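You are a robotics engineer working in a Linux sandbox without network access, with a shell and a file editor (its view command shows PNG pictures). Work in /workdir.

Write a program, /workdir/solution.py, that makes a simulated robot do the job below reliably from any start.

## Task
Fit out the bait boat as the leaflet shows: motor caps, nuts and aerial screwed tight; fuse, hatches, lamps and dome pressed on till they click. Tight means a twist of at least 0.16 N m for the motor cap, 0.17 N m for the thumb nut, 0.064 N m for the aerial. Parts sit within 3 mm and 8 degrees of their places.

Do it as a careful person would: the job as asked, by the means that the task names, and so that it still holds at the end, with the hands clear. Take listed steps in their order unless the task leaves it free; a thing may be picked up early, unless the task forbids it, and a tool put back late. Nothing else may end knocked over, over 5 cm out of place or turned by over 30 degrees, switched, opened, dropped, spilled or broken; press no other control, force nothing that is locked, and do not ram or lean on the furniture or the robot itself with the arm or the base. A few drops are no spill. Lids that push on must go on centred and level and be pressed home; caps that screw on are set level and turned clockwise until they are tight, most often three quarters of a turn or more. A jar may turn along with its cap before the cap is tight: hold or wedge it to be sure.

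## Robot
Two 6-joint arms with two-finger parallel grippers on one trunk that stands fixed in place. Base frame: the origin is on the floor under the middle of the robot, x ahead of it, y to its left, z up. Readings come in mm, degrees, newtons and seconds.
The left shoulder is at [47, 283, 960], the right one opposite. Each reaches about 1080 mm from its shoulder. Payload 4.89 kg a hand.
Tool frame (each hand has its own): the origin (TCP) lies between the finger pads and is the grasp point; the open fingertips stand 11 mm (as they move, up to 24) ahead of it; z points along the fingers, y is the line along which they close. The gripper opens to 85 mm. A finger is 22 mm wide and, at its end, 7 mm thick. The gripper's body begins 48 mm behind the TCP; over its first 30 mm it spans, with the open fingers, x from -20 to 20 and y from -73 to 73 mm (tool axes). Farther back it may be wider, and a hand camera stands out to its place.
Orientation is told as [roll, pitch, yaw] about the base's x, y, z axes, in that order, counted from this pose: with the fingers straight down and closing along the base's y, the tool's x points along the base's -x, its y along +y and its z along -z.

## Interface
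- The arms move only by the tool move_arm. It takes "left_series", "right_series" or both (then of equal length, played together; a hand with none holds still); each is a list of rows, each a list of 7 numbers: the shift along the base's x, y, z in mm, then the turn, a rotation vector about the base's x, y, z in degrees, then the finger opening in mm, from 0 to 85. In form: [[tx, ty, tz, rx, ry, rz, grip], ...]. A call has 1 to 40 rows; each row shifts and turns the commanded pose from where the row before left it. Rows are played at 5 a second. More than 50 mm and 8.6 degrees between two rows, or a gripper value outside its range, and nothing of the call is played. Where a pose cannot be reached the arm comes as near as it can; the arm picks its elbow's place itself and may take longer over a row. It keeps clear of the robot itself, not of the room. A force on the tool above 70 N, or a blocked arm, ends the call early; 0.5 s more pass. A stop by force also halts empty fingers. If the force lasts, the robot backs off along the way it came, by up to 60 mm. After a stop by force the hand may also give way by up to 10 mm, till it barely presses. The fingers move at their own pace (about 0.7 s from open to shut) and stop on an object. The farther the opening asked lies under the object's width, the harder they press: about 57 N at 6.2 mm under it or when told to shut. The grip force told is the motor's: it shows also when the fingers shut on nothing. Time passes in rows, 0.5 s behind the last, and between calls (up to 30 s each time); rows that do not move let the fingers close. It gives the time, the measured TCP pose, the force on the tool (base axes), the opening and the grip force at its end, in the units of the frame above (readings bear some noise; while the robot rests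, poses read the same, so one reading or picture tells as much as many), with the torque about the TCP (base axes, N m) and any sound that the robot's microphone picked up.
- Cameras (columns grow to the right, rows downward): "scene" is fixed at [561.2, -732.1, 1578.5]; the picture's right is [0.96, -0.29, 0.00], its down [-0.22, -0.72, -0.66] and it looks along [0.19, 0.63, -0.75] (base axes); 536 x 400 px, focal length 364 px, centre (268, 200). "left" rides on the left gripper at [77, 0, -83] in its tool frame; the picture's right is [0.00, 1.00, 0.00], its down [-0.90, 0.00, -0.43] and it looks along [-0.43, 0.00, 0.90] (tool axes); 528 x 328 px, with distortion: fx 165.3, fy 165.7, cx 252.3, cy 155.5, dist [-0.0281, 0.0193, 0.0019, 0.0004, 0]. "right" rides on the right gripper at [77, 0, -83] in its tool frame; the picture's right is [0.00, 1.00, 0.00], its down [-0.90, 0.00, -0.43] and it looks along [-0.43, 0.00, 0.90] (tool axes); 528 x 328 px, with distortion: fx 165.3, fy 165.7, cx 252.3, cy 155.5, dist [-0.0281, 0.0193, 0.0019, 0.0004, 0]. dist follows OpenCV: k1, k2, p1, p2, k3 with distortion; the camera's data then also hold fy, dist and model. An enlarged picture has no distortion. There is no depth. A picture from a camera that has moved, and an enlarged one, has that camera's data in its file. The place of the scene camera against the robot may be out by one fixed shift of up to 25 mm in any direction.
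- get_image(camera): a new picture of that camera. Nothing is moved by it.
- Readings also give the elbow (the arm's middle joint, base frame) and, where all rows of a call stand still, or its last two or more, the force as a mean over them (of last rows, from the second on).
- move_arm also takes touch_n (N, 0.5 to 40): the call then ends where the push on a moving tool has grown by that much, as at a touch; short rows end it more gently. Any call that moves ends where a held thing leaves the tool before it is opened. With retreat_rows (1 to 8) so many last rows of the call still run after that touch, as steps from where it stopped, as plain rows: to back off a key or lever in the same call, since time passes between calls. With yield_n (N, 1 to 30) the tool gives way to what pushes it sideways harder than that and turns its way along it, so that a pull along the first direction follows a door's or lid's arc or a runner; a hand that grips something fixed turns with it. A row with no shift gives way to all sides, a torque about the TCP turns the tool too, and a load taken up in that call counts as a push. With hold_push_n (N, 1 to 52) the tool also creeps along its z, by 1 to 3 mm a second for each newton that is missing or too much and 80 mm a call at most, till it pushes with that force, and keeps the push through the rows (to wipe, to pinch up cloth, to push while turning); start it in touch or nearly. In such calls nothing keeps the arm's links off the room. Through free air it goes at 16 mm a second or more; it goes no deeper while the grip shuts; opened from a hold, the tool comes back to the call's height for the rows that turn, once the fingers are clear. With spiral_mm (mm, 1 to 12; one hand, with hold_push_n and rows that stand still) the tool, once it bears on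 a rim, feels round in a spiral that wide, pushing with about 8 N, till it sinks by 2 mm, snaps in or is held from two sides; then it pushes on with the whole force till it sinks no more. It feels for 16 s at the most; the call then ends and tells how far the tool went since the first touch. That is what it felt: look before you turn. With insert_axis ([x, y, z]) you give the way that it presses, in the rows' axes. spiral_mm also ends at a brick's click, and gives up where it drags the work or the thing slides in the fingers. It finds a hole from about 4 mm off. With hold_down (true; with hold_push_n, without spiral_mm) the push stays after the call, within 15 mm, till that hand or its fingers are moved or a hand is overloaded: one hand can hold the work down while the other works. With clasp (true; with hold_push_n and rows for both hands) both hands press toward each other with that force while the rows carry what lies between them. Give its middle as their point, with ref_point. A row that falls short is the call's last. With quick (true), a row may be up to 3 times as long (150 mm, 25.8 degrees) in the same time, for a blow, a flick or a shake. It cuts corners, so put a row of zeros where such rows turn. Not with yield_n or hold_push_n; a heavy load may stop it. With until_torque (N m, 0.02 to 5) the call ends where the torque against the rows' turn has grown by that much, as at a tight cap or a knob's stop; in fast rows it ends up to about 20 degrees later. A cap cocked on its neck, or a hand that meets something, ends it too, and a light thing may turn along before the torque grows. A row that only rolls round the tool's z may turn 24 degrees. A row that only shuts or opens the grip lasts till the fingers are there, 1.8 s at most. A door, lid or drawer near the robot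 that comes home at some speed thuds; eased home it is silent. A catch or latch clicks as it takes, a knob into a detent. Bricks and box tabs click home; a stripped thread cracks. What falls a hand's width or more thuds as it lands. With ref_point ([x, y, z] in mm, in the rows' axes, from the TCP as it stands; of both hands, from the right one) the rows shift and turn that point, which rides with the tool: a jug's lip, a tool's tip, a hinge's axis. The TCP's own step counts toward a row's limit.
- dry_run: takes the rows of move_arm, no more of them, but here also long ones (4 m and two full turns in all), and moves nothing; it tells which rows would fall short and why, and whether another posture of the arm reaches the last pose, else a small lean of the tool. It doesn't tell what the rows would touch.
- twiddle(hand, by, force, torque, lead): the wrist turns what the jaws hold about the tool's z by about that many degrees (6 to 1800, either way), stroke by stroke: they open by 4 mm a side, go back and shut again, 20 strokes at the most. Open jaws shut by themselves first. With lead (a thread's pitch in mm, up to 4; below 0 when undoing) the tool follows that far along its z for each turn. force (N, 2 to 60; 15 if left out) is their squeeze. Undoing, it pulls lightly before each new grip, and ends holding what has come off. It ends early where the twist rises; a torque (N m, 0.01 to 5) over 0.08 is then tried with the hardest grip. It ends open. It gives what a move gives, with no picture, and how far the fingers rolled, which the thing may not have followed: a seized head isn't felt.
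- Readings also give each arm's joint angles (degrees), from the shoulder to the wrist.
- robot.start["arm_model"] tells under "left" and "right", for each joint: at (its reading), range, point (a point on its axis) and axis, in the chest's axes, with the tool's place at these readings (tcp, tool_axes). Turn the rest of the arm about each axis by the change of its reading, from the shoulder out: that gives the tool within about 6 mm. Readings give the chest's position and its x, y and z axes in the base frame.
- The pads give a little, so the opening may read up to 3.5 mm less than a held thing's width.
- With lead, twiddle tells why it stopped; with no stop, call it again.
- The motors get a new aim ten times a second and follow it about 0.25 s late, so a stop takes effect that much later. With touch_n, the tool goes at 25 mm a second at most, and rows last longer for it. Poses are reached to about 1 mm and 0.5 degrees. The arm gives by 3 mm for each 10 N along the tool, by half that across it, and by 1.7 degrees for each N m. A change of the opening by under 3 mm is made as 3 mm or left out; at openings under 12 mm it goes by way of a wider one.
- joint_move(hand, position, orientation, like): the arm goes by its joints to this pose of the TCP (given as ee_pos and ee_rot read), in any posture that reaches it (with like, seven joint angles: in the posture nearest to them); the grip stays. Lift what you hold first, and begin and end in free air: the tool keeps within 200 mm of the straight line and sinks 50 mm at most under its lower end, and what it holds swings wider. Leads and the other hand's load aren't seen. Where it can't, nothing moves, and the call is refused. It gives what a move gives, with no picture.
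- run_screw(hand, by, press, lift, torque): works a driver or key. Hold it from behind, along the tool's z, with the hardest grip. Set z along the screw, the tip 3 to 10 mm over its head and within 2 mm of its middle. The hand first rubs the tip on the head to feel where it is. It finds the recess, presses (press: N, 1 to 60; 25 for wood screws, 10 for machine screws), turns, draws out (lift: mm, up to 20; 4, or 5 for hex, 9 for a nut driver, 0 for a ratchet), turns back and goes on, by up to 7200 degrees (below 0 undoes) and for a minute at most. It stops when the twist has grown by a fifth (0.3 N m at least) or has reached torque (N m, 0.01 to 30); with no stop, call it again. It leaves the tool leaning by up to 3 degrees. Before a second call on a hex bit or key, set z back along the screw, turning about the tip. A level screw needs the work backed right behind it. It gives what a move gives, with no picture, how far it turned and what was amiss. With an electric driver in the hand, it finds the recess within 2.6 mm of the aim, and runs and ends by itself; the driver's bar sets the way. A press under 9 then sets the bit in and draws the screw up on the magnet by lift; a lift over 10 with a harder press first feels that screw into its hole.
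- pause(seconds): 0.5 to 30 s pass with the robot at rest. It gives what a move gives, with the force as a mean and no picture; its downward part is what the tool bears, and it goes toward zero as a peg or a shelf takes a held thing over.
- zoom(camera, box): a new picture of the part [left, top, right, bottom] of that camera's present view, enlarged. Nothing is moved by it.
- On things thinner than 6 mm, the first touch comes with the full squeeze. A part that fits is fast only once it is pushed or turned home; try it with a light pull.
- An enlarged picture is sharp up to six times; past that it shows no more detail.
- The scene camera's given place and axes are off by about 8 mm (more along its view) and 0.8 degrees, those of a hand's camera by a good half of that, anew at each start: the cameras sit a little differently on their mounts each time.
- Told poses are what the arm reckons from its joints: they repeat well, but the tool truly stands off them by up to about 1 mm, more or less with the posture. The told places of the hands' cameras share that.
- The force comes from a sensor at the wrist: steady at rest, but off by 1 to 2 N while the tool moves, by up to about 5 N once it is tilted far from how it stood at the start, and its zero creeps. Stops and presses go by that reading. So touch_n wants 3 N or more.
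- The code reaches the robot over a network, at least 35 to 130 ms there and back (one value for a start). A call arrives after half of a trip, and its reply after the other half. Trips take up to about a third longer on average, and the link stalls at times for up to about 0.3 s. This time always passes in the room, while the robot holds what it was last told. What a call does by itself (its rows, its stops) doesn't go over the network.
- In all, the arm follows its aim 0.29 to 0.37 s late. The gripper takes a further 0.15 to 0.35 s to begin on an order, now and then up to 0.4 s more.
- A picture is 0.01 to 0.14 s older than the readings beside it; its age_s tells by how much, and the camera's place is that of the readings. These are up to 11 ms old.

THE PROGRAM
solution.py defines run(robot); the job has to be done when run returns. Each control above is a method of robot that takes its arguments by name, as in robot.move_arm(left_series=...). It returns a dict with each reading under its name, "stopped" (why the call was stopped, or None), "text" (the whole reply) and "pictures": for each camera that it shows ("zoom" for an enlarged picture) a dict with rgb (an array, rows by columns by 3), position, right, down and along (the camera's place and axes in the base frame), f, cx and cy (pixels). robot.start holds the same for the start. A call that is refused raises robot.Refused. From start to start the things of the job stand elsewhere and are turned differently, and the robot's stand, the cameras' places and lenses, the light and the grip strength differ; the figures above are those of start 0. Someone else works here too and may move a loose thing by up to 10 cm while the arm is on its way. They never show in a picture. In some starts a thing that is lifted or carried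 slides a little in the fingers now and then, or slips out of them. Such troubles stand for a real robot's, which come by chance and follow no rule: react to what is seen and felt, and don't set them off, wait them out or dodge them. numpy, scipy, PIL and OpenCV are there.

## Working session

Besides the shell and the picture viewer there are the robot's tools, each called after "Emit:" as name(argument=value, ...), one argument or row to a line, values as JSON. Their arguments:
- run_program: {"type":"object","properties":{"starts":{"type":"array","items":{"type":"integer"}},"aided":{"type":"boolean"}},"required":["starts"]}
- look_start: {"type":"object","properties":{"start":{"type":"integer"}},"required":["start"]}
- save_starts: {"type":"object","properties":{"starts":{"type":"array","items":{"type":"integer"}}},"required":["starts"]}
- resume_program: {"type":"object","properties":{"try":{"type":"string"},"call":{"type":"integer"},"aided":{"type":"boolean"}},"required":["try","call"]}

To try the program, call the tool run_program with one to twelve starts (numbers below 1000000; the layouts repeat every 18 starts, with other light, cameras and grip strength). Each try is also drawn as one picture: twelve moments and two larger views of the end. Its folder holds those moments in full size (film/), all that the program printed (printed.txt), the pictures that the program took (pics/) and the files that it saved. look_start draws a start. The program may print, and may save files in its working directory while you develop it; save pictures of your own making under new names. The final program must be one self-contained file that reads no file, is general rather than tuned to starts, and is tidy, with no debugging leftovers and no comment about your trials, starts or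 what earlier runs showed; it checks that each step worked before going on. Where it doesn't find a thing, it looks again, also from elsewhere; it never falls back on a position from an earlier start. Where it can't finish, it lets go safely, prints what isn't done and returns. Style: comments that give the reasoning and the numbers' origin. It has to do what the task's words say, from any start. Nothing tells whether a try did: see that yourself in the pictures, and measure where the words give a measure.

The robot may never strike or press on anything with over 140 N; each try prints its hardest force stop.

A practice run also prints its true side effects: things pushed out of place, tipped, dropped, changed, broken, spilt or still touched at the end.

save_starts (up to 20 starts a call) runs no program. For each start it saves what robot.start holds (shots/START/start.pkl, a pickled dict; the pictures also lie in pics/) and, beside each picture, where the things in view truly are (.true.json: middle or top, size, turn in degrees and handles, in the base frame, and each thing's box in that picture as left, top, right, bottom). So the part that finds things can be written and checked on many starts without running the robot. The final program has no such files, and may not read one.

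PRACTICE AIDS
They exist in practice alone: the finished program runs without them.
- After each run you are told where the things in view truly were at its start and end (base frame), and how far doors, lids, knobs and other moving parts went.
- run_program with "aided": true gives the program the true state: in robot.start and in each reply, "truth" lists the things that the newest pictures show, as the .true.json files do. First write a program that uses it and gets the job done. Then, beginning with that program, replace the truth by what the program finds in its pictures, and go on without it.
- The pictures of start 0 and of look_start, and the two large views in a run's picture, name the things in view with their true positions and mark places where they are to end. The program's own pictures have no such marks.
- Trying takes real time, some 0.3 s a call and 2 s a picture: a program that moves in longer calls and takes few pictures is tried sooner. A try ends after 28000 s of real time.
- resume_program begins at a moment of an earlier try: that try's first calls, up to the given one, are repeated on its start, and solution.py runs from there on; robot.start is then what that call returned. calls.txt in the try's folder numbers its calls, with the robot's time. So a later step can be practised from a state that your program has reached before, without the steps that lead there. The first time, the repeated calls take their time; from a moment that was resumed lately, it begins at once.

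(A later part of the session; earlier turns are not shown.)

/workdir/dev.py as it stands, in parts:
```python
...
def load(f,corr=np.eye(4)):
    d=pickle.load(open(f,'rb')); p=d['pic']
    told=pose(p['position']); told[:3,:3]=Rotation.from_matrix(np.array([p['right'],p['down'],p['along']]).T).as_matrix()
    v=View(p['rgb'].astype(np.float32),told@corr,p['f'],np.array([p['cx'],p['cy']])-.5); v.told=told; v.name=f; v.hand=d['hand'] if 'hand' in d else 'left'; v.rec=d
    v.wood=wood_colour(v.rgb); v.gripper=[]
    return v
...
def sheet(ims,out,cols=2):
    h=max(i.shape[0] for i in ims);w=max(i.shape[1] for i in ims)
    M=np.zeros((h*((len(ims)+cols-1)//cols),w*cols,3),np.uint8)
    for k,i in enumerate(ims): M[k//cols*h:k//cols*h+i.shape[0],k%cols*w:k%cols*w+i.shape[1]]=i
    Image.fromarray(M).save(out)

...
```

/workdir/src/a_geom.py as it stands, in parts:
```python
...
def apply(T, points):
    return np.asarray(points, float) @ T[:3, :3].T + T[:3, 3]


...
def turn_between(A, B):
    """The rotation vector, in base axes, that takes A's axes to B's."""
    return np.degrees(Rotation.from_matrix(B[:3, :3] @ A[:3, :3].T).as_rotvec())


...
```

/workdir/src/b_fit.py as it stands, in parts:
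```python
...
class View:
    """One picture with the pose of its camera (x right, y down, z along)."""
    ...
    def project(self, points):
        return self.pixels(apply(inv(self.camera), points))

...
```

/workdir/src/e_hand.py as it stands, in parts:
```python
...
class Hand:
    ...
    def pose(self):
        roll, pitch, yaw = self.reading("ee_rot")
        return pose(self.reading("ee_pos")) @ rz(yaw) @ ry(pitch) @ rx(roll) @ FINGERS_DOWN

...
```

```bash
cd /workdir && cat src/c_things.py src/d_find.py src/e_hand.py
```

```text
# ----------------------------------------------------------------------------------------------
# The kit.  Sizes were measured by laying these outlines over close pictures.  A part's frame has
# z up when it is fitted; the hull's lies on the deck over the hopper well, x to the bow, y to port.
# ----------------------------------------------------------------------------------------------
UPRIGHT, ON_END, ON_SIDE, UPSIDE_DOWN = np.eye(4), ry(90), rx(90), rx(180)


class Kind:
    """A kind of thing: its solids, how it may lie on a level top, and where it can be pinched.

    A pinch is (the axis that the fingers close along, the width there, half the thickness across
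    it, the lowest level that the fingers may reach down to when it is fitted).
    """

    def __init__(self, name, solids, count=1, rests=(UPRIGHT,), pinches=(), is_round=False):
        self.name, self.solids, self.count = name, solids, count
        self.rests, self.pinches, self.is_round = rests, pinches, is_round
        self.points = np.vstack([solid.points for solid in solids])
        self.low, self.high = self.points.min(0), self.points.max(0)
        self.middle = (self.low + self.high) / 2

    def resting(self, rest, at, level, turn=0.0):
        """Its pose when it lies in that way on that level, with its middle over the point at."""
        T = rz(turn) @ rest
        return shifted(T, [*(at[:2] - apply(T, self.middle)[:2]), level - apply(T, self.points)[:, 2].min()])


def ring(outer, inner, z, colour, ground, at=(0, 0)):
    return [lathe([(outer, z)], colour, at), lathe([(inner, z + 0.01)], ground, at)]


def moved(T, solid):
    return Solid(apply(T, solid.points), solid.colour, solid.outline)


def lamp(colour):
    solids = [lathe([(10.75, 0), (10.75, 10.8)], "black"),
              lathe([(10.5, 10.8), (10.5, 21.9), (8, 26.7), (2, 29)], colour)]
    return Kind(colour + " lamp", solids, rests=(ry(93), UPRIGHT), pinches=[("y", 21.3, 10.7, 3)],
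                is_round=True)


def handle_end(side):
    return [block(56, 24, 0, 8, "black", at=(86 * side, 0)), lathe([(3.6, 8.01)], None, (102 * side, 0)),
            lathe([(4.7, 8), (4.7, 53)], "black", (65 * side, 0)),
            Solid([(side * (x + dx), y, z + dz) for x, z in ((65, 52), (40, 66)) for y in (-4, 4)
                   for dx, dz in ((3, 3.6), (-3, -3.6))], "black", outline=False)]


ANY_FACE = (UPRIGHT, ON_SIDE, ON_END, UPSIDE_DOWN)
ANY_END = (UPRIGHT, ON_END, UPSIDE_DOWN)
MOTOR = Kind("motor", [lathe([(14, 0), (14, 14)]), lathe([(14, 14), (14, 40)], "yellow"),
                       lathe([(14, 40), (14, 49)], outline=False), lathe([(14, 49), (14, 54), (13, 55)], "black"),
                       lathe([(4, 55.1)], "brass")],
             2, ANY_END, [("y", 28, 14, 43)], is_round=True)
CAP = Kind("motor cap", [lathe([(22.65, 0), (22.65, 27.5), (21.6, 28.5)], "black")],
           2, ANY_END, [("y", 45.3, 22.6, 8)], is_round=True)
BATTERY = Kind("battery", [block(85, 34, 0, 52, "blue", rounding=2.8), block(60, 18, 52.1, 52.1, "white")],
               2, ANY_FACE, [("y", 34, 42, 39), ("z", 52, 17, None)])
HATCH = Kind("battery hatch", [block(106, 54, 0, 25, "black", rounding=3.8)],
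             2, ANY_FACE, [("y", 54, 53, 6), ("z", 25, 27, None)])
FUSE = Kind("fuse", [block(9, 29, 0, 19.5, "orange", rounding=0.7),
                     *(block(2, 8, -11.8, 0, at=(0, y)) for y in (-6.8, 6.8))],
            1, (ON_END, UPRIGHT, ON_SIDE), [("y", 29, 4.5, 5.5), ("x", 9, 14.5, 5.5)])
RECEIVER = Kind("receiver", [block(26, 34, 0, 32, "grey", rounding=1)],
                1, ANY_FACE, [("y", 34, 13, 16), ("x", 26, 17, 16), ("z", 32, 17, None)])
BOW_HATCH = Kind("bow hatch", [block(72, 56, 0, 26, "olive", rounding=3.5)],
                 1, ANY_FACE, [("y", 56, 36, 6), ("x", 72, 28, 6), ("z", 26, 28, None)])
HOPPER = Kind("hopper", [block(96, 52, 0, 56, "grey", rounding=2, hollow=True), block(91, 47, 56.1, 56.1)],
              1, ANY_FACE, [("y", 52, 48, 43)])
HANDLE = Kind("handle", [*handle_end(1), *handle_end(-1),
                         moved(pose((0, 0, 66), (0, 90, 0)), lathe([(9, -40), (9, 40)], "black"))],
              1, (UPRIGHT, rx(93)), [("y", 18, 40, 55)])
NUT = Kind("thumb nut", [lathe([(12.2, 0), (12.2, 11)], "brass"), lathe([(3.4, 11.01)])],
           2, ANY_END, [("y", 24.4, 12.2, 2.5)], is_round=True)
LAMPS = {colour: lamp(colour) for colour in ("white", "green", "red")}
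AERIAL = Kind("aerial", [lathe([(8.5, 0), (8.5, 12)], "brass"), lathe([(9, 12), (9, 25), (3.9, 29)], "black"),
                         lathe([(3.9, 29), (3.9, 112)], "black"), lathe([(4.3, 112), (4.3, 121)], "black")],
              1, (UPRIGHT, ry(92)), [("y", 7.8, 3.9, 50)], is_round=True)
DOME = Kind("dome", [lathe([(18.9, 0), (18.9, 12), (15, 18), (8, 20)], "cream")],
            1, ANY_END, [("y", 37.8, 18.9, 3)], is_round=True)
BLOCK = Kind("block", [block(90, 50, 0, 16, "pine", rounding=0.5), block(3, 23, 16.1, 16.1, "black", (24, 0))])

DECK_HEIGHT = 92.0
DECK_EDGE = [(x, y * side) for side in (1, -1) for x, y in
             [(-190, 95), (-187, 102), (-180, 105), (125, 105), (175, 85.7), (215, 51.8), (241, 7)]]
LAMP_POSTS = {"white": (-168, 0), "green": (100, -74), "red": (100, 74)}


def hull_solids():
    solids = [Solid([(x, y, z) for x, y in DECK_EDGE for z in (-30, -0.1)], "olive", outline=False),
              Solid([(x, y, 0) for x, y in DECK_EDGE], "olive"),
              block(98, 54, 0.01, 0.01), block(65, 49, 0, 3.9, at=(165, 0), hollow=True),
              block(27.5, 35.6, 0.01, 0.01, at=(152.1, 0)),
              lathe([(8.9, 0), (8.9, 6.8), (8, 7.8)], "black", (-165, -74)),
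              lathe([(2.8, 0), (2.8, 8.6), (2, 9.6)], "brass", (-168, 74))]
    for colour, at in LAMP_POSTS.items():
        solids += ring(14.6, 11.3, 0.01, colour, "olive", at) + [lathe([(6, 0), (6, 8.2), (4.8, 9.7)], None, at)]
    for side in (1, -1):
        solids += [lathe([(10.65, 0), (10.65, 11), (10, 12)], "black", (102 * side, 0)),
                   lathe([(2.9, 12), (2.9, 30.5), (1.9, 32)], None, (102 * side, 0)),
                   lathe([(18.55, 0), (18.55, 8.1), (17.5, 9.1)], "black", (-110, 66 * side)),
                   block(99, 47, 0, 3.8, "black", (0, 73 * side)),
                   block(4.4, 32, 0.01, 0.01, "orange", (184 + 3.9 * side, 0))]
    return solids


HULL = Kind("hull", hull_solids())


# ----------------------------------------------------------------------------------------------
# Finding things by colour and silhouette.
# ----------------------------------------------------------------------------------------------
# Light and colour cast differ, so colours are told against the bench's wood in the same picture:
# the logarithms of brightness, of red over green and of blue over green, each with its spread.
COLOURS = {
    "wood": [((0, 0, 0), (0.35, 0.05, 0.07))],
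    "olive": [((-0.55, -0.36, -0.03), (0.35, 0.07, 0.15))],
    "black": [((-1.0, -0.25, 0.3), (0.35, 0.07, 0.1))],
    "grey": [((-0.1, -0.27, 0.4), (0.35, 0.06, 0.08))],
    "white": [((0.6, -0.22, 0.3), (0.2, 0.06, 0.08))],
    "cream": [((0.5, -0.15, 0.12), (0.2, 0.05, 0.08))],
    "pine": [((0.35, -0.03, -0.03), (0.12, 0.04, 0.05))],
    "brass": [((-0.4, 0.1, -0.6), (0.4, 0.1, 0.25))],
    "yellow": [((-0.2, -0.05, -0.9), (0.4, 0.08, 0.25))],
    "orange": [((0, 0.45, -0.5), (0.3, 0.15, 0.25))],
    "red": [((-0.3, 1.1, 0.3), (0.3, 0.35, 0.2))],
    "green": [((-0.4, -1.1, -0.4), (0.3, 0.3, 0.25))],
    "blue": [((-0.2, -0.65, 1.0), (0.35, 0.15, 0.2))],
}
COLOUR_NAMES = list(COLOURS)


def colour_values(rgb):
    r, g, b = np.moveaxis(np.log(rgb + 10), -1, 0)  # the 10 tames the grain of dark pixels
    return np.stack([(r + g + b) / 3, r - g, b - g], -1)


def wood_colour(rgb):
    """The colour values of the brown pixels, or None if they are too few to be the bench."""
    brown = (rgb[..., 0] > 1.08 * rgb[..., 1]) & (rgb[..., 0] > 1.4 * rgb[..., 2]) & (rgb[..., 0] < 2.4 * rgb[..., 2])
    return np.median(colour_values(rgb[brown]), 0) if brown.mean() > 0.2 else None


def paint(view, solids, T, canvas, values, corner=(0, 0)):
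    """Fill the solids' silhouettes with these values, the higher over the lower."""
    in_camera = inv(view.camera) @ T
    for i in np.argsort([apply(T, solid.points)[:, 2].max() for solid in solids], kind="stable"):
        seen = apply(in_camera, solids[i].points)
        seen = seen[seen[:, 2] > 20]
        if len(seen) > 2:
            shape = cv2.convexHull(np.round((view.pixels(seen) - corner) * 8).astype(np.int32))
            cv2.fillConvexPoly(canvas, shape, values[i], shift=3)


class Plan(View):
    """A picture redrawn as if its camera looked straight down, with cell mm to a pixel at a level.

    For each colour it holds evidence from -1 to 1, which is 0 where the picture shows nothing.
    """

    def __init__(self, view, middle, reach, level, cell):
        steps = np.arange(-reach, reach, cell)
        x, y = np.meshgrid(middle[0] + steps, middle[1] - steps)
        seen = apply(inv(view.camera), np.stack([x, y, np.full_like(x, level)], -1))
        pixels = view.pixels(seen)
        blur = 0.4 * cell * view.f / np.linalg.norm(view.eye - [*middle[:2], level])
        rgb = cv2.remap(cv2.GaussianBlur(view.rgb, (0, 0), blur), pixels.astype(np.float32), None, cv2.INTER_LINEAR)
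        centre = np.array([view.eye[0] - x[0, 0], y[0, 0] - view.eye[1]]) / cell
        super().__init__(rgb, pose(view.eye) @ rx(180), (view.eye[2] - level) / cell, centre)
        self.level, self.cell = level, cell
        self.known = (view.inside(pixels, 1) & (seen[..., 2] > 20)).astype(np.float32)
        values = colour_values(rgb) - view.wood
        likely = np.array([sum(np.exp(-0.5 * (((values - mean) / spread) ** 2).sum(-1)) / np.prod(spread)
                               for mean, spread in shades) / len(shades) for shades in COLOURS.values()])
        self.colours = (2 * likely / (likely.sum(0) + 0.5) - 1).astype(np.float32)

    def blank(self, solids, T):
        """Take what these solids cover as explained."""
        paint(self, solids, T, self.known, [0] * len(solids))

    def evidence(self, colour, window=np.s_[:, :]):
        return self.colours[COLOUR_NAMES.index(colour)][window] * self.known[window]

    def match(self, kind, T, ground, slack=0):
        """How well (1 at best) the thing shows at T, shifted by up to slack mm; and the best pose.

        Its silhouette should have its colours and not the ground's, and a halo round it the ground's.
        """
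        pixels = self.project(apply(T, kind.points))
        corner = np.floor(pixels.min(0)).astype(int) - 5
        width, height = np.ceil(pixels.max(0)).astype(int) + 6 - corner
        labels = np.zeros((height, width), np.uint8)
        names = list(dict.fromkeys(solid.colour for solid in kind.solids))
        paint(self, kind.solids, T, labels, [1 + names.index(solid.colour) for solid in kind.solids], corner)
        body = (labels > 0).astype(np.float32)
        halo = cv2.dilate(body, np.ones((7, 7))) - cv2.dilate(body, np.ones((3, 3)))
        coloured = {name: (labels == k + 1).astype(np.float32) for k, name in enumerate(names) if name}
        area = sum(part.sum() for part in coloured.values()) + 1e-6
        weights = {name: 0.4 * part / area for name, part in coloured.items()}
        weights[ground] = weights.get(ground, 0) + 0.3 * (halo / halo.sum() - body / body.sum())
        n = int(slack / self.cell)
        low, high = corner - n, corner + [width, height] + n
        (x0, y0), (x1, y1) = np.clip(low, 0, self.size), np.clip(high, 0, self.size)
        if x1 <= x0 or y1 <= y0:
            return 0.0, T
        score = 0
        for name, weight in weights.items():
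            seen = np.zeros((high - low)[::-1], np.float32)
            seen[y0 - low[1]:y1 - low[1], x0 - low[0]:x1 - low[0]] = self.evidence(name, np.s_[y0:y1, x0:x1])
            score = score + cv2.matchTemplate(seen, weight, cv2.TM_CCORR)
        row, column = np.unravel_index(score.argmax(), score.shape)
        scale = (self.eye[2] - apply(T, kind.middle)[2]) / self.f
        return float(score.max()), shifted(T, [scale * (column - n), scale * (n - row), 0])


# ----------------------------------------------------------------------------------------------
# One arm with its gripper and camera.
# ----------------------------------------------------------------------------------------------
CAMERA_IN_TOOL = pose((77, 0, -84)) @ ry(-25.45) @ rz(90)  # as told; the true mount is measured
LENS = dict(f=165.0, centre=np.array([252.0, 155.0]), size=np.array([528, 328]))


class Hand:
    def __init__(self, robot, name):
        self.robot, self.name = robot, name
        self.reply = robot.start
        self.aim = self.pose
        self.asked = min(self.opening, 85.0)
        self.mount = np.eye(4)  # from the told pose of the camera to its true one

    def reading(self, name):
        return np.array(self.reply[f"{self.name}_{name}"], float)

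    @property
    def pose(self):
        roll, pitch, yaw = self.reading("ee_rot")
        return pose(self.reading("ee_pos")) @ rz(yaw) @ ry(pitch) @ rx(roll) @ FINGERS_DOWN

    @property
    def opening(self):
        return float(self.reading("grip_width"))

    def rows(self, poses):
        starts = [self.aim, *poses[:-1]]
        return [[*map(float, B[:3, 3] - A[:3, 3]), *map(float, turn_between(A, B)), float(self.asked)]
                for A, B in zip(starts, poses)]

    def play(self, poses, **options):
        """Go through these poses.  Returns whether the last one was reached."""
        for k in range(0, len(poses), 40):
            part = poses[k:k + 40]
            self.reply = self.robot.move_arm(**{self.name + "_series": self.rows(part)}, **options)
            cut_short = bool(self.reply["stopped"]) or "out of reach" in self.reply["text"]
            self.aim = self.pose if cut_short or "hold_push_n" in options else part[-1]
            if cut_short:
                return False
        return True

    def line(self, A, B, stride=45.0, swing=8.0):
        """Rows' end poses from A to B, at most stride mm and swing degrees apart."""
        rolls = Posture(self.name, np.array([A, B])).roll
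        turn = abs(rolls[1] - rolls[0]) + np.degrees(np.arccos(min(A[:3, 2] @ B[:3, 2], 1)))
        length = np.linalg.norm(B[:3, 3] - A[:3, 3])
        return blend(self.name, A, B, int(max(length / stride, (turn + length / 6) / swing)) + 1)

    def go(self, goal, stride=45.0, **options):
        return self.play(self.line(self.aim, goal, stride), **options)

    def grip(self, opening):
        self.asked = float(np.clip(opening, 0, 85))
        return self.play([self.aim])

    def picture(self, box):
        box = [int(round(b)) for b in box]
        return View(self.robot.zoom(camera=self.name, box=box)["pictures"]["zoom"], self.mount)
```

```bash
cd /workdir && cat dev.py t7.py t8.py solution.py mont.py
```

```text
import pickle,glob,sys,os
from PIL import Image
for _f in sorted(glob.glob('/workdir/src/*.py')): exec(compile(open(_f).read(),_f,'exec'))
np.set_printoptions(precision=2,suppress=True,linewidth=170)
def load(f,corr=np.eye(4)):
    d=pickle.load(open(f,'rb')); p=d['pic']
    told=pose(p['position']); told[:3,:3]=Rotation.from_matrix(np.array([p['right'],p['down'],p['along']]).T).as_matrix()
    v=View(p['rgb'].astype(np.float32),told@corr,p['f'],np.array([p['cx'],p['cy']])-.5); v.told=told; v.name=f; v.hand=d['hand'] if 'hand' in d else 'left'; v.rec=d
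    v.wood=wood_colour(v.rgb); v.gripper=[]
    return v
def draw(items,scale=2,img=None,col=(255,0,255)):
    view=items[0][0]
    im=cv2.resize(view.rgb.astype(np.uint8),None,fx=scale,fy=scale,interpolation=cv2.INTER_CUBIC) if img is None else img
    for view,solids,T,screens in items:
        P,N,o=outline(view,solids,T,screens,spacing=5/scale*1.5)
        for u in (view.pixels(apply(T,P))+.5)*scale-.5:
            x,y=int(round(u[0])),int(round(u[1])); im[y:y+1+(scale>1),x:x+1+(scale>1)]=col
    return im
def sheet(ims,out,cols=2):
    h=max(i.shape[0] for i in ims);w=max(i.shape[1] for i in ims)
    M=np.zeros((h*((len(ims)+cols-1)//cols),w*cols,3),np.uint8)
    for k,i in enumerate(ims): M[k//cols*h:k//cols*h+i.shape[0],k%cols*w:k%cols*w+i.shape[1]]=i
    Image.fromarray(M).save(out)

def outline_idx(view,solids,T,screens=(),spacing=4.):
    P,N,o=outline(view,solids,T,screens,spacing)
    # express each point as a blend of two vertices of its solid
    idx=[]
    for i in np.unique(o):
        s=solids[i]; uv=view.pixels(apply(T,s.points)); ring=cv2.convexHull(uv.astype(np.float32),returnPoints=False)[:,0]
        A=s.points[ring];B=s.points[np.roll(ring,-1)];D=B-A
        q=P[o==i][:,None]-A; t=np.clip((q*D).sum(2)/np.maximum((D*D).sum(1),1e-12),0,1)
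        k=np.linalg.norm(q-t[...,None]*D,axis=2).argmin(1)
        idx.append((i,ring[k],np.roll(ring,-1)[k],t[np.arange(len(k)),k][:,None]))
    return P,N,o,idx
def fit_shape(make,d0,scene,x0,spread,reaches=(6,4,3,2,2),dspread=3.):
    """make(d)->dict of solids lists; scene(x,models)->items with (view,key,T,screens)"""
    keys=list(d0); d=np.array([d0[k] for k in keys],float); dd0=d.copy(); x=np.array(x0,float); x0=x.copy(); spread=np.array(spread,float)
    for reach in reaches:
        M=make(dict(zip(keys,d))); Ms=[make(dict(zip(keys,d+0.01*e))) for e in np.eye(len(d))]
        base=scene(x,M); nud=[scene(x+.01*e,M) for e in np.eye(len(x))]
        J=[];G=[];W=[]
        for i,(v,key,T,scr) in enumerate(base):
            P,N,o,idx=outline_idx(v,M[key],T,scr)
            if len(P)==0: continue
            px=v.pixels(apply(T,P)); g,w=nearest_edges(v,px,N,reach)
            cols=[]
            for m in Ms:
                Q=np.vstack([m[key][j].points[a]*(1-t)+m[key][j].points[b]*t for j,a,b,t in idx])
                cols.append(((v.pixels(apply(T,Q))-px)*N).sum(1)/.01)
            for n in nud: cols.append(((v.pixels(apply(n[i][2],P))-px)*N).sum(1)/.01)
            J.append(np.array(cols).T);G.append(g);W.append(w)
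        J,G,W=map(np.concatenate,(J,G,W)); sp=np.r_[np.full(len(d),dspread),spread]; st=np.zeros(len(sp))
        for width in np.geomspace(1.2*reach,max(.3*reach,.8),6):
            w=W/(1+((G-J@st)/width)**2)**2/4
            A=(J.T*w)@J+np.diag(sp**-2.); st=np.linalg.solve(A,(J.T*w)@G-(np.r_[d-dd0,x-x0])/sp**2)
        d+=st[:len(d)];x+=st[len(d):]; sg=np.sqrt(np.diag(np.linalg.inv(A)))
    print('share',np.mean(W*(np.abs(G-J@st)<1.5)),'med',np.median(np.abs(G-J@st)))
    print(', '.join(f'{k}={a:.2f}({s:.2f})' for k,a,s in zip(keys,d,sg)))
    return dict(zip(keys,d)),x
exec(open('dev.py').read())
import time
def pads(w):
    t=fingertip(w); r=4.8
    edge=[(s*(11.1-r+r*np.cos(a)),t-r+r*np.sin(a)) for s in(-1,1) for a in np.radians([0,22,45,68,90])]+[(-11.1,t-37.5),(11.1,t-37.5)]
    return [Solid([(x,s*y,z) for x,z in edge for y in (w/2,w/2+7.3)]) for s in(-1,1)]+[block(18,7,t-42,t-5,at=(0,s*(w/2+10)),outline=False) for s in(-1,1)]
out={}
for st in range(20,32):
    t0=time.time(); res={}
    for h in SIDE:
        V=[load(f'runs/010_start{st}/{h}_{n}.pkl') for n in ('c1','c0','c2','s0','s1')]
        for v in V:
            if v.wood is None: v.wood=V[3].wood if V[3].wood is not None else V[4].wood
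        if h=='left':
            best=(0,)
            for v in V[:3]:
                P=Plan(v,(770,0),450,832,5)
                for a in range(0,360,6):
                    s,T=P.match(HULL,pose((770,0,832),(0,0,a)),'wood',200)
                    if s>best[0]: best=(s,T)
            H=best[1]; print(st,round(best[0],2),H[:3,3],heading(H[:3,0]).round(1),end=' ')
        F=load(f'runs/010_start{st}/{h}_f.pkl'); PAD=pads(F.rec['opening']); tool=inv(F.rec['tool'])@F.told
        def scene(x,useF=True):
            m=pose(x[:3],x[3:6]); Hh=H@pose(x[6:9],(0,0,x[9]))
            return [(v,HULL.solids,inv(v.told@m)@Hh,()) for v in V]+([(F,PAD,inv(tool@m),())] if useF else [])
        x,sg,sh=fit(lambda x:scene(x,False),np.zeros(10),[5,5,8,.7,.7,.7,8,8,2,4],(14,10,7,5,3,2,2))
        H=H@pose(x[6:9],(0,0,x[9])); m=pose(x[:3],x[3:6])
        y,sg2,sh2=fit(lambda y:[(F,PAD,inv(tool@m)@pose(y),())],np.zeros(3),[2,2,3],(8,5,3,2,2))
        print('\n   ',h,x[:6],sg[:3],'H',H[:3,3],heading(H[:3,0]).round(2),round(sh,2),'pads',y,round(sh2,2),end='')
        res[h]=(m,H)
    print('  t',round(time.time()-t0,1)); out[st]=res
pickle.dump(out,open('cal10.pkl','wb'))
exec(open('dev.py').read())
cal=pickle.load(open('cal10.pkl','rb'))
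def mk(d):
    t=d['t']; r=d['r']; hw=d['hw']
    edge=[(s*(hw-r+r*np.cos(a)),t-r+r*np.sin(a)) for s in(-1,1) for a in np.radians([0,22,45,68,90])]+[(-hw,d['b']),(hw,d['b'])]
    return {'p':[Solid([(x,s*y,z) for x,z in edge for y in (d['yi'],d['yo'])]) for s in(-1,1)]+[Solid([(hw+.01,s*y,z) for y in (d['yi']+d['f'],d['yo']) for z in (d['b'],t-r)]) for s in(-1,1)]+[block(18,7,t-42,t-5,at=(0,s*(52.6)),outline=False) for s in(-1,1)]}
L=[]
for st in cal:
    for h in SIDE:
        if st==24: continue
        F=load(f'runs/010_start{st}/{h}_f.pkl'); L.append((F,inv(inv(F.rec['tool'])@F.told@cal[st][h][0])))
def scene(x,M): return [(F,'p',T@pose(x[3*i:3*i+3]),()) for i,(F,T) in enumerate(L)]
d,x=fit_shape(mk,dict(t=11.4,r=4.8,hw=11.1,b=-26,yi=42.6,yo=50,f=1),scene,np.zeros(3*len(L)),[.6]*3*len(L),reaches=(8,6,4,3,2,2)); print(x.reshape(-1,3).mean(0),x.reshape(-1,3).std(0))
it=scene(x,None); ims=[]
for k in (0,5,9,14):
    F,_,T,_=it[k]; F.rgb=np.clip(F.rgb*1.5,0,255); ims.append(draw([(F,mk(d)['p'],T,())],2)[100:500])
sheet(ims,'v/a.png',2)
import sys; sys.path.insert(0,'/workdir')
exec(open('/workdir/dev.py').read())
def log(*a):
    with open('log.txt','a') as f: print(*a,file=f)
def viewpoint(target,distance,yaw,slant):
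    T=rz(yaw)@ry(9.5-slant)@FINGERS_DOWN
    sight=(T@ry(-9.5))[:3,2]
    return shifted(T,np.array(target)-distance*sight-(T@CAMERA_IN_TOOL)[:3,3])
def run(robot):
    H={n:Hand(robot,n) for n in SIDE}
    def go(h,T):
        ok=Posture(h.name,T[None]); T=drawn_in(h.name,T[None])[0]
        r=h.play(drawn_in(h.name,h.line(h.aim,T,60,20)),quick=True); log(h.name,T[:3,3],ok.spare,ok.roll,r,h.reply['time'],h.reply['stopped'])
    def shot(h,box,name):
        p=robot.zoom(camera=h.name,box=box)['pictures']['zoom']
        Image.fromarray(p['rgb']).save(name+'.png'); pickle.dump(dict(pic=p,hand=h.name,tool=h.pose,opening=h.opening),open(name+'.pkl','wb'))
    park={n:pose((420,480*s,1120))@FINGERS_DOWN for n,s in SIDE.items()}
    go(H['right'],park['right'])
    for n,s in SIDE.items():
        h=H[n]
        for name,t,d,yaw,sl in [('s0',(640,330*s,740),410,0,5),('c0',(770,0,832),360,-80*s,20),('s1',(900,330*s,740),410,-165*s,5),('c1',(770,0,832),360,-165*s,-10),('c2',(770,0,832),360,70*s,15)]:
            go(h,viewpoint(t,d,yaw,sl)); shot(h,[102,0,402,186],n+'_'+name)
            if name=='s0': shot(h,[150,140,370,277],n+'_f')
            if name=='s1': shot(h,[0,0,528,328],n+'_w')
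        go(h,park[n])
import sys
from PIL import Image
def mont(files,out,cols=3,scale=1):
    ims=[Image.open(f).convert('RGB') for f in files]
    ims=[i.resize((int(i.width*scale),int(i.height*scale)),Image.LANCZOS) for i in ims]
    w=max(i.width for i in ims);h=max(i.height for i in ims)
    rows=(len(ims)+cols-1)//cols
    M=Image.new('RGB',(w*cols,h*rows))
    for k,i in enumerate(ims): M.paste(i,((k%cols)*w,(k//cols)*h))
    M.save(out)
if __name__=='__main__':
    mont(sys.argv[4:],sys.argv[1],int(sys.argv[2]),float(sys.argv[3]))
```

```bash
cd /workdir && ls v runs runs/010_start20 && python mont.py v/a.png 2 1 runs/010_start20/left_s0.png runs/010_start20/left_s1.png runs/010_start20/right_s0.png runs/010_start20/right_s1.png runs/010_start20/left_c0.png runs/010_start20/left_w.png && cat ex.py
```

```text
runs:
002_start1
003_start1
004_start1
006_start1
007_start1
007_start10
007_start18
007_start3
008_start1
008_start19
008_start37
008_start55
009_start1
009_start19
010_start20
010_start21
010_start22
010_start23
010_start24
010_start25
010_start26
010_start27
010_start28
010_start29
010_start30
010_start31

runs/010_start20:
calls.txt
film
film.png
left_c0.pkl
left_c0.png
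left_c1.pkl
left_c1.png
left_c2.pkl
left_c2.png
left_f.pkl
left_f.png
left_s0.pkl
left_s0.png
left_s1.pkl
left_s1.png
left_w.pkl
left_w.png
log.txt
pics
printed.txt
right_c0.pkl
right_c0.png
right_c1.pkl
right_c1.png
right_c2.pkl
right_c2.png
right_f.pkl
right_f.png
right_s0.pkl
right_s0.png
right_s1.pkl
right_s1.png
right_w.pkl
right_w.png
solution.py

v:
a.png
b.png
c.png
m1.png
m2.png
import numpy as np, json, time, pickle, os, sys
from PIL import Image
from kin import *
CAM_P=np.array([77,0,-83.]); c,s_=np.cos(np.radians(25.5)),np.sin(np.radians(25.5))
CAM_R=np.array([[0,1,0],[-c,0,-s_],[-s_,0,c]]).T
def log(*a):
    with open('log.txt','a') as f: print(*a,file=f)
class Ex:
    def __init__(s,robot):
        s.r=robot; s.last=robot.start; s.grip={h:min(85,robot.start[h+'_grip_width']) for h in('left','right')}
        for h in s.grip:
            if robot.start[h+'_grasp_force']>8: s.grip[h]=0
    def pose(s,h): return np.array(s.last[h+'_ee_pos']),rot_of(s.last[h+'_ee_rot'])
    def show(s,h,tag=''):
        L=s.last
        log(tag,h,L[h+'_ee_pos'],L[h+'_ee_rot'],'F',L[h+'_force'],'T',L[h+'_torque'],'w',L[h+'_grip_width'],L[h+'_grasp_force'],'|',L['stopped'],L['time'])
        for ln in L['text'].split('\n'):
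            if not ln.startswith(('time','left_','right_','chest','left joints','right joints')): log('    >>',ln)
    def go(s,h,p,R=None,grip=None,step=48,tag='',**kw):
        p0,Rr=s.pose(h)
        if R is None: R=Rr
        if np.shape(R)==(3,): R=rot_of(R)
        if grip is not None: s.grip[h]=grip
        d=np.array(p)-p0; w=np.degrees(Rot.from_matrix(R@Rr.T).as_rotvec())
        n=int(max(1,np.ceil(np.linalg.norm(d)/step),np.ceil(np.linalg.norm(w)/8.5)))
        rows=[[float(x) for x in [*(d/n),*(w/n),s.grip[h]]]]*n
        t=time.time()
        for k in range(0,n,40):
            s.last=s.r.move_arm(**{h+'_series':rows[k:k+40]},**kw)
        s.show(h,f'{tag} {np.round(p,1)}')
        return s.last
    def by(s,h,d,**kw): return s.go(h,s.pose(h)[0]+d,**kw)
    def zoom(s,cam,box,name):
        r=s.r.zoom(camera=cam,box=[int(b) for b in box])
        p=r['pictures']['zoom']
        Image.fromarray(p['rgb']).save(name+'.png')
        pickle.dump(dict(pic=p,hand=cam,pose=s.pose(cam) if cam!='scene' else None,truth=r.get('truth')),open(name+'.pkl','wb'))
        return p
    def shot(s,h,target,size,name):
        if h=='scene':
            P=s.r.start['pictures']['scene'] if not hasattr(s,'sc') else s.sc
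            q=np.array([P['right'],P['down'],P['along']])@(np.array(target)-P['position'])
            u=P['cx']+P['f']*q[0]/q[2]; v=P['cy']+P['f']*q[1]/q[2]; w=max(45,P['f']*size/q[2]/2); hh=w*400/536
            return s.zoom(h,[max(0,u-w),max(0,v-hh),min(536,u+w),min(400,v+hh)],name)
        p,R=s.pose(h)
        q=CAM_R.T@(R.T@(np.array(target)-p)-CAM_P)
        u=252+165*q[0]/q[2]; v=155+165*q[1]/q[2]; w=max(44,165*size/q[2]/2); hh=w*328/528
        return s.zoom(h,[max(0,u-w),max(0,v-hh),min(528,u+w),min(328,v+hh)],name)
    def view(s,h,target,dist,az,off,size,name,up=8):
        R=rv([0,0,az])@rv([0,25.5-off,0])@R0
        d=R@CAM_R@np.array([0,-np.sin(np.radians(up)),np.cos(np.radians(up))])
        p=np.array(target)-dist*d-R@CAM_P
        if ik(h,p,R) is None: print('unreachable',name); return
        s.go(h,p,R,tag=name)
        return s.shot(h,target,size,name)

def tip(w): return 11.4+np.sqrt(57**2-(w/2-5.6)**2)-43.4
def hull(X,Y,z=0): return np.array([714.4+Y,-25.7-X,832.4+z])
def yawR(a,t=0): return rv([0,0,a])@rv([0,t,0])@R0
def setgrip(e,h,w):
    e.grip[h]=w; e.last=e.r.move_arm(**{h+'_series':[[0,0,0,0,0,0,w]]}); e.show(h,'grip')
def inhand(e,h,name,size=110):
    p,R=e.pose(h); e.shot(h,p+R[:,2]*20,size,name)
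def pick(e,h,p,R,w,name,opening=None,squeeze=0,high=940):
    p=np.array(p,float)
    e.go(h,[p[0],p[1],high],R,grip=opening or min(85,w+16),tag='over '+name)
    e.go(h,p+[0,0,15],R); e.go(h,p,R,step=10)
    setgrip(e,h,squeeze)
    e.go(h,[p[0],p[1],high],R,tag='lift'); inhand(e,h,name+'_held')
def lower(e,h,p,R,name,above=25,beyond=6,touch=8,high=940):
    p=np.array(p,float)
    e.go(h,[p[0],p[1],max(high,p[2]+above)],R,tag='over seat'); e.go(h,p+[0,0,above],R); inhand(e,h,name+'_hover')
    e.go(h,p-[0,0,beyond],R,step=5,touch_n=touch,tag='touch')
def push(e,h,n,rows=10,**kw):
    e.last=e.r.move_arm(**{h+'_series':[[0,0,0,0,0,0,e.grip[h]]]*rows},hold_push_n=n,**kw); e.show(h,f'push {n} {kw}')
def leave(e,h,w,name,target,high=940):
    setgrip(e,h,w); p,R=e.pose(h); e.go(h,[p[0],p[1],max(high,p[2]+50)],R); e.shot(h,target,150,name+'_done')
```

View /workdir/start0/pics/000_scene.png

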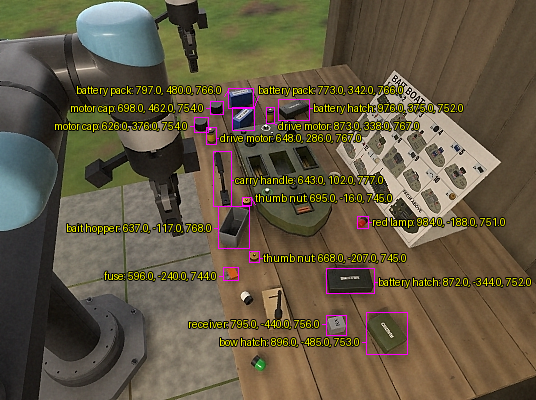

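View /workdir/v/a.png

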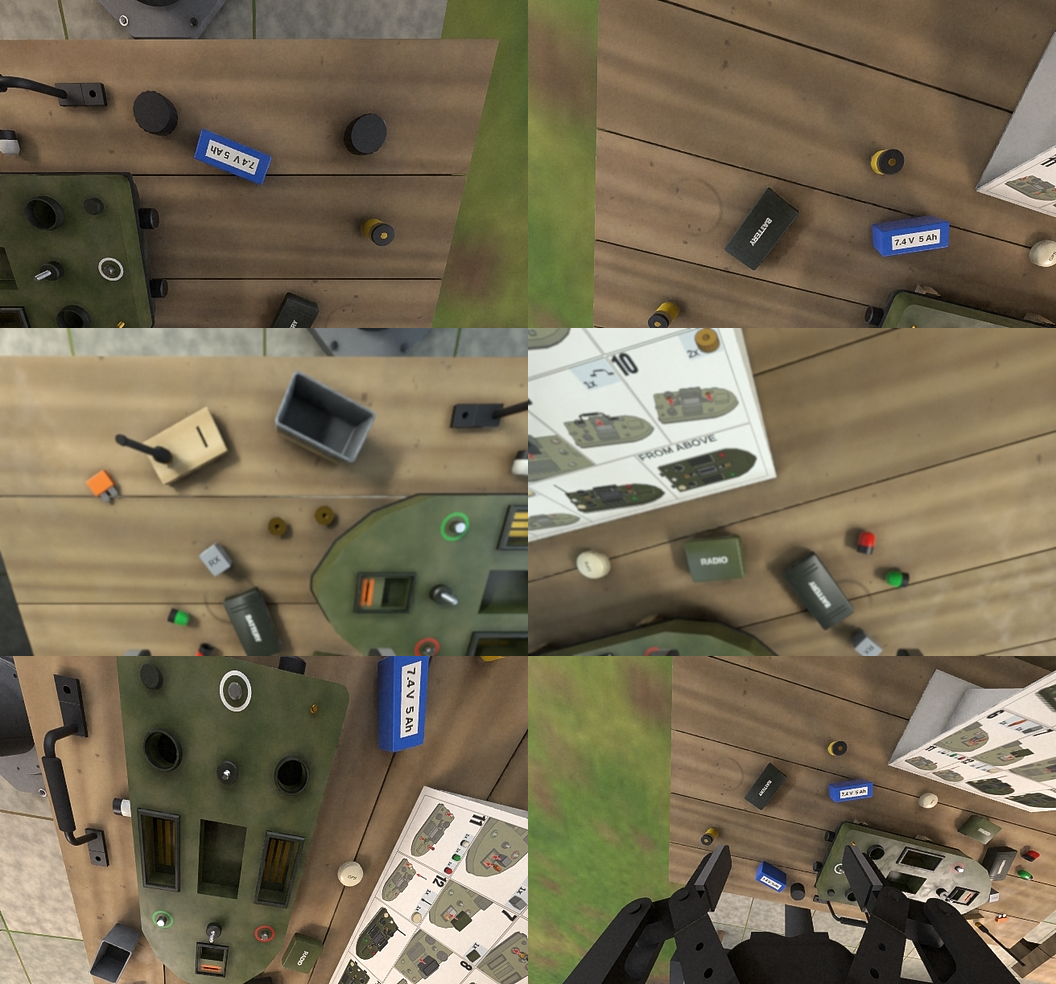

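```bash
cd /workdir && cat > t10.py <<'E'
exec(open('dev.py').read())
cal=pickle.load(open('cal10.pkl','rb'))
st=pickle.load(open('shots/2/start.pkl','rb'))
print(st.keys())
p=st['pictures']['scene']; print({k:v for k,v in p.items() if k!='rgb'})
ims=[]
for n in range(18):
    st=pickle.load(open(f'shots/{n}/start.pkl','rb')); ims.append(st['pictures']['scene']['rgb'][20:300,200:536])
sheet(ims,'v/a.png',4)
E
python t10.py
```

```text
dict_keys(['stopped', 'text', 'time', 'left_ee_pos', 'left_ee_rot', 'left_force', 'left_torque', 'left_grip_width', 'left_grasp_force', 'left_joint angles', 'left_elbow', 'right_ee_pos', 'right_ee_rot', 'right_force', 'right_torque', 'right_grip_width', 'right_grasp_force', 'right_joint angles', 'right_elbow', 'chest position', 'chest axes', 'pictures', 'arm_model'])
{'position': array([ 173.6,  575.4, 2025.1]), 'right': array([-0.75, -0.66,  0.  ]), 'down': array([-0.57,  0.65, -0.51]), 'along': array([ 0.33, -0.38, -0.86]), 'f': 535.0, 'cx': 268.0, 'cy': 200.0, 'age_s': 0.048}
```

View /workdir/v/a.png

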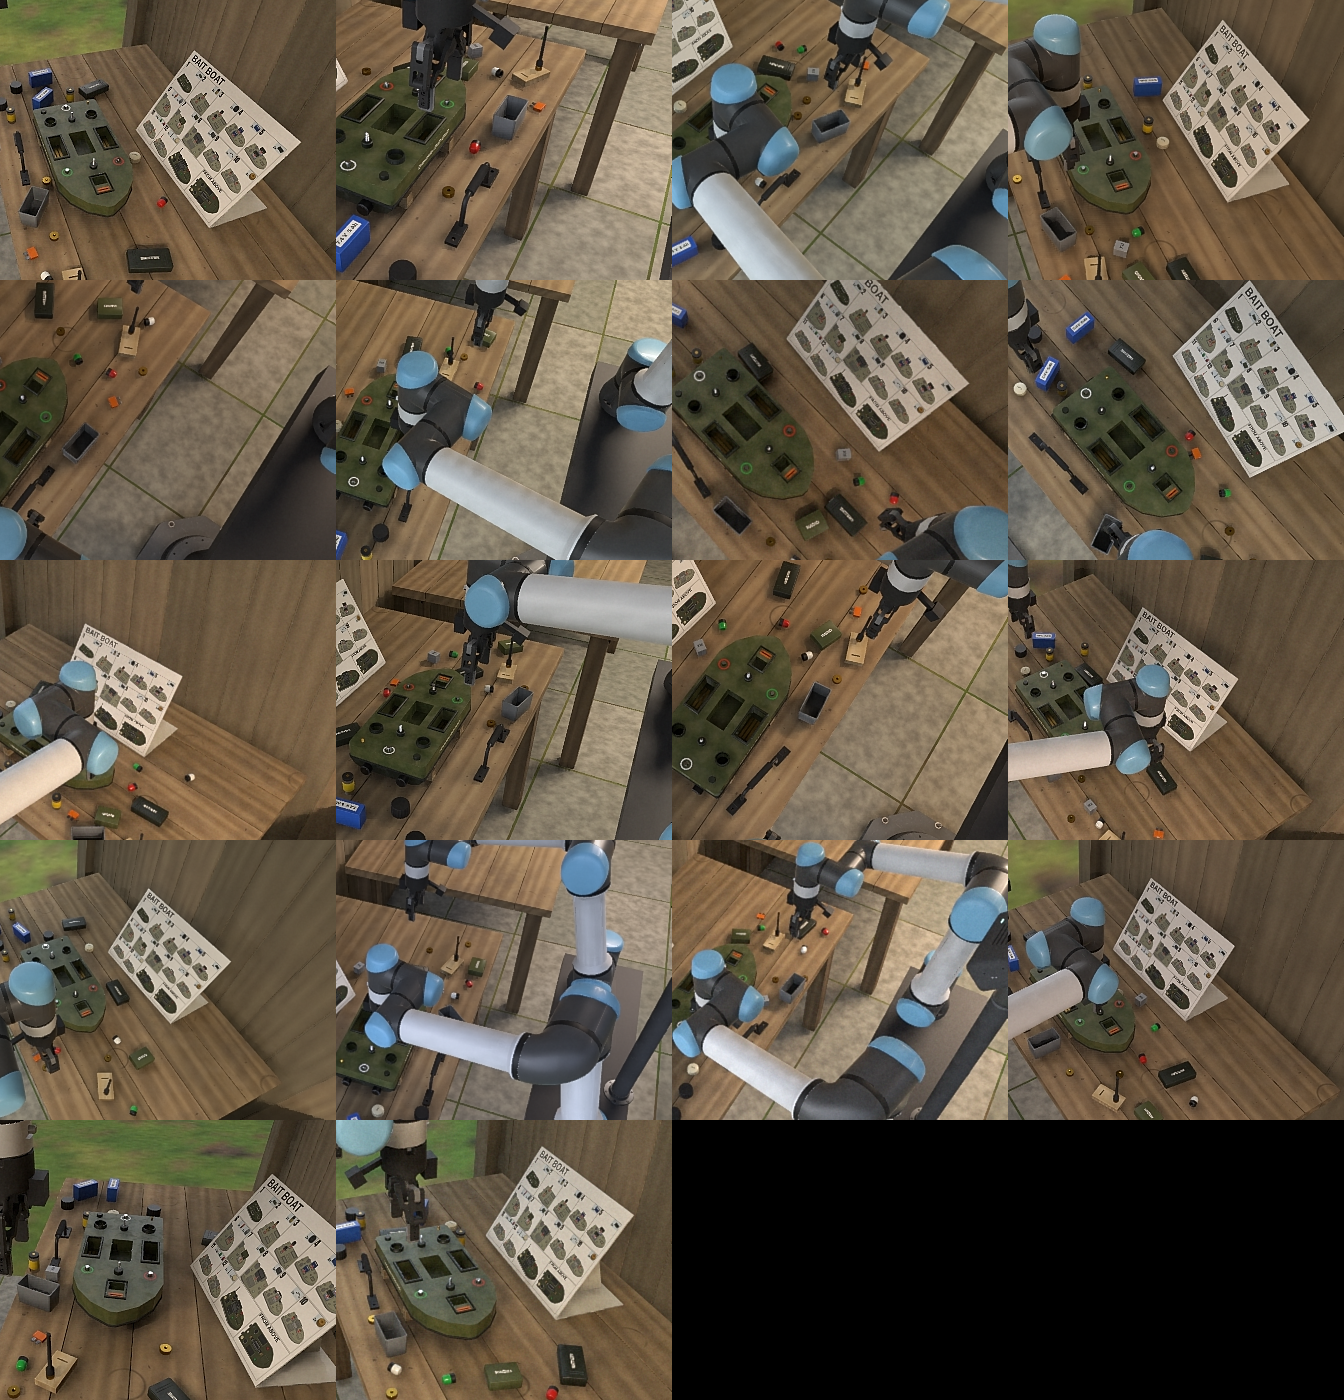

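```bash
cd /workdir && cat > t10.py <<'E'
exec(open('dev.py').read())
from scipy.optimize import least_squares
def sv(n):
    p=pickle.load(open(f'shots/{n}/start.pkl','rb'))['pictures']['scene']
    T=pose(p['position']); T[:3,:3]=Rotation.from_matrix(np.array([p['right'],p['down'],p['along']]).T).as_matrix()
    v=View(p['rgb'].astype(np.float32),T,p['f'],np.array([p['cx'],p['cy']])-.5); return v
C={0:[(136,130),(193,53),(300,143),(207,228)],3:[(1162-1008,93),(1220-1008,20),(1318-1008,105),(1231-1008,200)],6:[(786-672,332-280),None,(968-672,385-280),(881-672,450-280)],7:[(1172-1008,367-280),(1218-1008,281-280),None,(1252-1008,477-280)],12:[(108,952-840),(150,888-840),(231,960-840),(171,1022-840)],15:[(1115-1008,951-840),(1151-1008,879-840),(1235-1008,946-840),(1186-1008,1020-840)],17:[(486-336,1236-1120),(540-336,1150-1120),(634-336,1215-1120),(556-336,1316-1120)]}
for n,c in C.items():
    v=sv(n)
    def f(x):
        T=pose((x[0],x[1],740),(0,0,x[2]))@ry(x[3]); w,h=x[4]/2,x[5]
        P=v.project(apply(T,[(0,w,0),(0,w,h),(0,-w,h),(0,-w,0)]))
        return np.concatenate([P[i]-(np.array(c[i])+[200,20]) for i in range(4) if c[i] is not None])
    r=least_squares(f,[1000,0,0,20,420,300]); print(n,r.x,np.abs(r.fun).max())
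E
python t10.py
```

```text
0 [1075.43  -96.78    3.86   30.99  428.07  306.78] 0.96757918723074
3 [1084.31   11.96    3.1    32.5   432.46  315.13] 4.7608573278876065
6 [945.98 -45.76  -6.56  22.34 443.74 317.37] 5.684341886080802e-14
7 [ 964.8  -155.49   -6.95   -0.65  395.6   426.17] 5.684341886080802e-14
12 [1002.1   -54.2     4.67   30.81  425.08  306.93] 0.3556898709002212
15 [1023.1    41.11    2.59   27.98  422.51  306.93] 0.4604199594614329
17 [1043.43   -2.76    1.08   30.43  406.62  297.33] 1.036741919066742
```

```bash
cd /workdir && cat > t10.py <<'E'
exec(open('dev.py').read())
import json
for n in (0,1,2,5,9,13):
    st=pickle.load(open(f'shots/{n}/start.pkl','rb'))
    for h in SIDE:
        p=st['pictures'][h]
        T=pose(p['position']); T[:3,:3]=Rotation.from_matrix(np.array([p['right'],p['down'],p['along']]).T).as_matrix()
        r,pp,y=st[h+'_ee_rot']; tool=pose(st[h+'_ee_pos'])@rz(y)@ry(pp)@rx(r)@FINGERS_DOWN
        C=inv(tool)@T
        print(n,h,st[h+'_ee_pos'],st[h+'_ee_rot'],C[:3,3],turn_between(CAMERA_IN_TOOL,C),{k:v for k,v in p.items() if k in('f','cx','cy','fy')},p['rgb'].shape)
print(open('shots/2/pics/000_scene.true.json').read()[:1200])
E
python t10.py; ls shots/2/pics; cat runs/010_start20/printed.txt | head -50
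```

```text
0 left [618.7, 233.0, 1070.7] [-0.1, 0.1, -0.2] [ 76.64  -0.91 -84.26] [-0.05 -0.02  0.03] {'f': 165.3, 'cx': 252.3, 'cy': 155.5, 'fy': 165.7} (328, 528, 3)
0 right [515.3, -308.6, 1108.4] [0.0, 0.0, 0.0] [ 76.2   0.4 -84.1] [-0.04  0.03  0.04] {'f': 165.3, 'cx': 252.3, 'cy': 155.5, 'fy': 165.7} (328, 528, 3)
1 left [543.6, 137.6, 1044.2] [-0.1, 0.0, 0.1] [ 76.7   -0.61 -83.2 ] [-0.02  0.02  0.09] {'f': 165.3, 'cx': 252.3, 'cy': 155.5, 'fy': 165.7} (328, 528, 3)
1 right [626.1, -284.3, 1027.7] [0.0, 0.0, 0.0] [ 76.3  -0.3 -83.3] [-0.03  0.01  0.1 ] {'f': 165.3, 'cx': 252.3, 'cy': 155.5, 'fy': 165.7} (328, 528, 3)
2 left [544.2, 134.4, 1026.6] [0.0, 0.0, 0.0] [ 76.3  -0.3 -84.3] [ 0.09 -0.03 -0.01] {'f': 165.3, 'cx': 252.3, 'cy': 155.5, 'fy': 165.7} (328, 528, 3)
2 right [514.5, -222.0, 1045.3] [0.0, 0.0, 0.0] [ 76.    0.6 -83.8] [ 0.05 -0.05  0.07] {'f': 165.3, 'cx': 252.3, 'cy': 155.5, 'fy': 165.7} (328, 528, 3)
5 left [548.8, 110.3, 1046.2] [-0.1, 0.2, 0.1] [ 77.49   0.19 -84.03] [-0.02 -0.02  0.01] {'f': 165.3, 'cx': 252.3, 'cy': 155.5, 'fy': 165.7} (328, 528, 3)
5 right [498.6, -256.2, 1099.9] [0.0, 0.0, -0.1] [ 77.1   -0.73 -83.7 ] [-0.03 -0.07 -0.02] {'f': 165.3, 'cx': 252.3, 'cy': 155.5, 'fy': 165.7} (328, 528, 3)
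9 left [532.6, 174.4, 1076.8] [0.0, 0.0, 0.0] [ 77.3   0.6 -84.3] [-0.02 -0.09  0.08] {'f': 165.3, 'cx': 252.3, 'cy': 155.5, 'fy': 165.7} (328, 528, 3)
9 right [514.8, -221.3, 1131.1] [0.1, -0.1, -0.1] [ 77.65  -0.49 -84.14] [ 0.03 -0.05  0.03] {'f': 165.3, 'cx': 252.3, 'cy': 155.5, 'fy': 165.7} (328, 528, 3)
13 left [596.7, 175.5, 1030.3] [0.0, 0.0, -0.1] [ 76.3   -0.23 -84.6 ] [-0.04 -0.02 -0.03] {'f': 165.3, 'cx': 252.3, 'cy': 155.5, 'fy': 165.7} (328, 528, 3)
13 right [674.0, -322.0, 1045.3] [0.0, 0.0, 0.0] [ 76.6   1.1 -84. ] [-0.02  0.01  0.04] {'f': 165.3, 'cx': 252.3, 'cy': 155.5, 'fy': 165.7} (328, 528, 3)
{"time_s": 0.0, "things": [{"name": "drive motor", "centre": [683.0, 476.0, 767.0], "size": [28.0, 28.0, 55.0], "yaw": 72.0, "tilt": 0, "foot_top_z": [740.0, 795.0], "box": [117, 295, 133, 313]}, {"name": "battery pack", "centre": [591.0, 288.0, 766.0], "size": [85.0, 34.0, 52.0], "yaw": -111.0, "tilt": 0, "foot_top_z": [740.0, 792.0], "box": [188, 256, 226, 289]}, {"name": "drive motor", "centre": [970.0, 232.0, 767.0], "size": [28.0, 28.0, 55.0], "yaw": 113.0, "tilt": 0, "foot_top_z": [740.0, 795.0], "box": [114, 163, 129, 182]}, {"name": "battery pack", "centre": [891.0, 168.0, 766.0], "size": [85.0, 34.0, 52.0], "yaw": -66.0, "tilt": 0, "foot_top_z": [740.0, 792.0], "box": [146, 156, 172, 193]}, {"name": "receiver", "centre": [692.0, -393.0, 756.0], "size": [26.0, 34.0, 32.0], "yaw": 125.0, "tilt": 0, "foot_top_z": [740.0, 772.0], "box": [335, 87, 347, 101]}, {"name": "bait hopper", "centre": [534.0, -263.0, 768.0], "size": [96.0, 52.0, 56.0], "yaw": -114.0, "tilt": 0, "foot_top_z": [740.0, 796.0], "box": [339, 129, 379, 164]}, {"name": "carry handle", "centre": [519.0, 14.0, 777.0], "size": [228.0, 24.0, 75.0], "yaw": 91.0, "tilt": 0, "foot_top_z": [740.0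, 815.0], "box": [285,
000_left.json
000_left.png
000_left.true.json
000_right.json
000_right.png
000_right.true.json
000_scene.json
000_scene.png
000_scene.true.json
```

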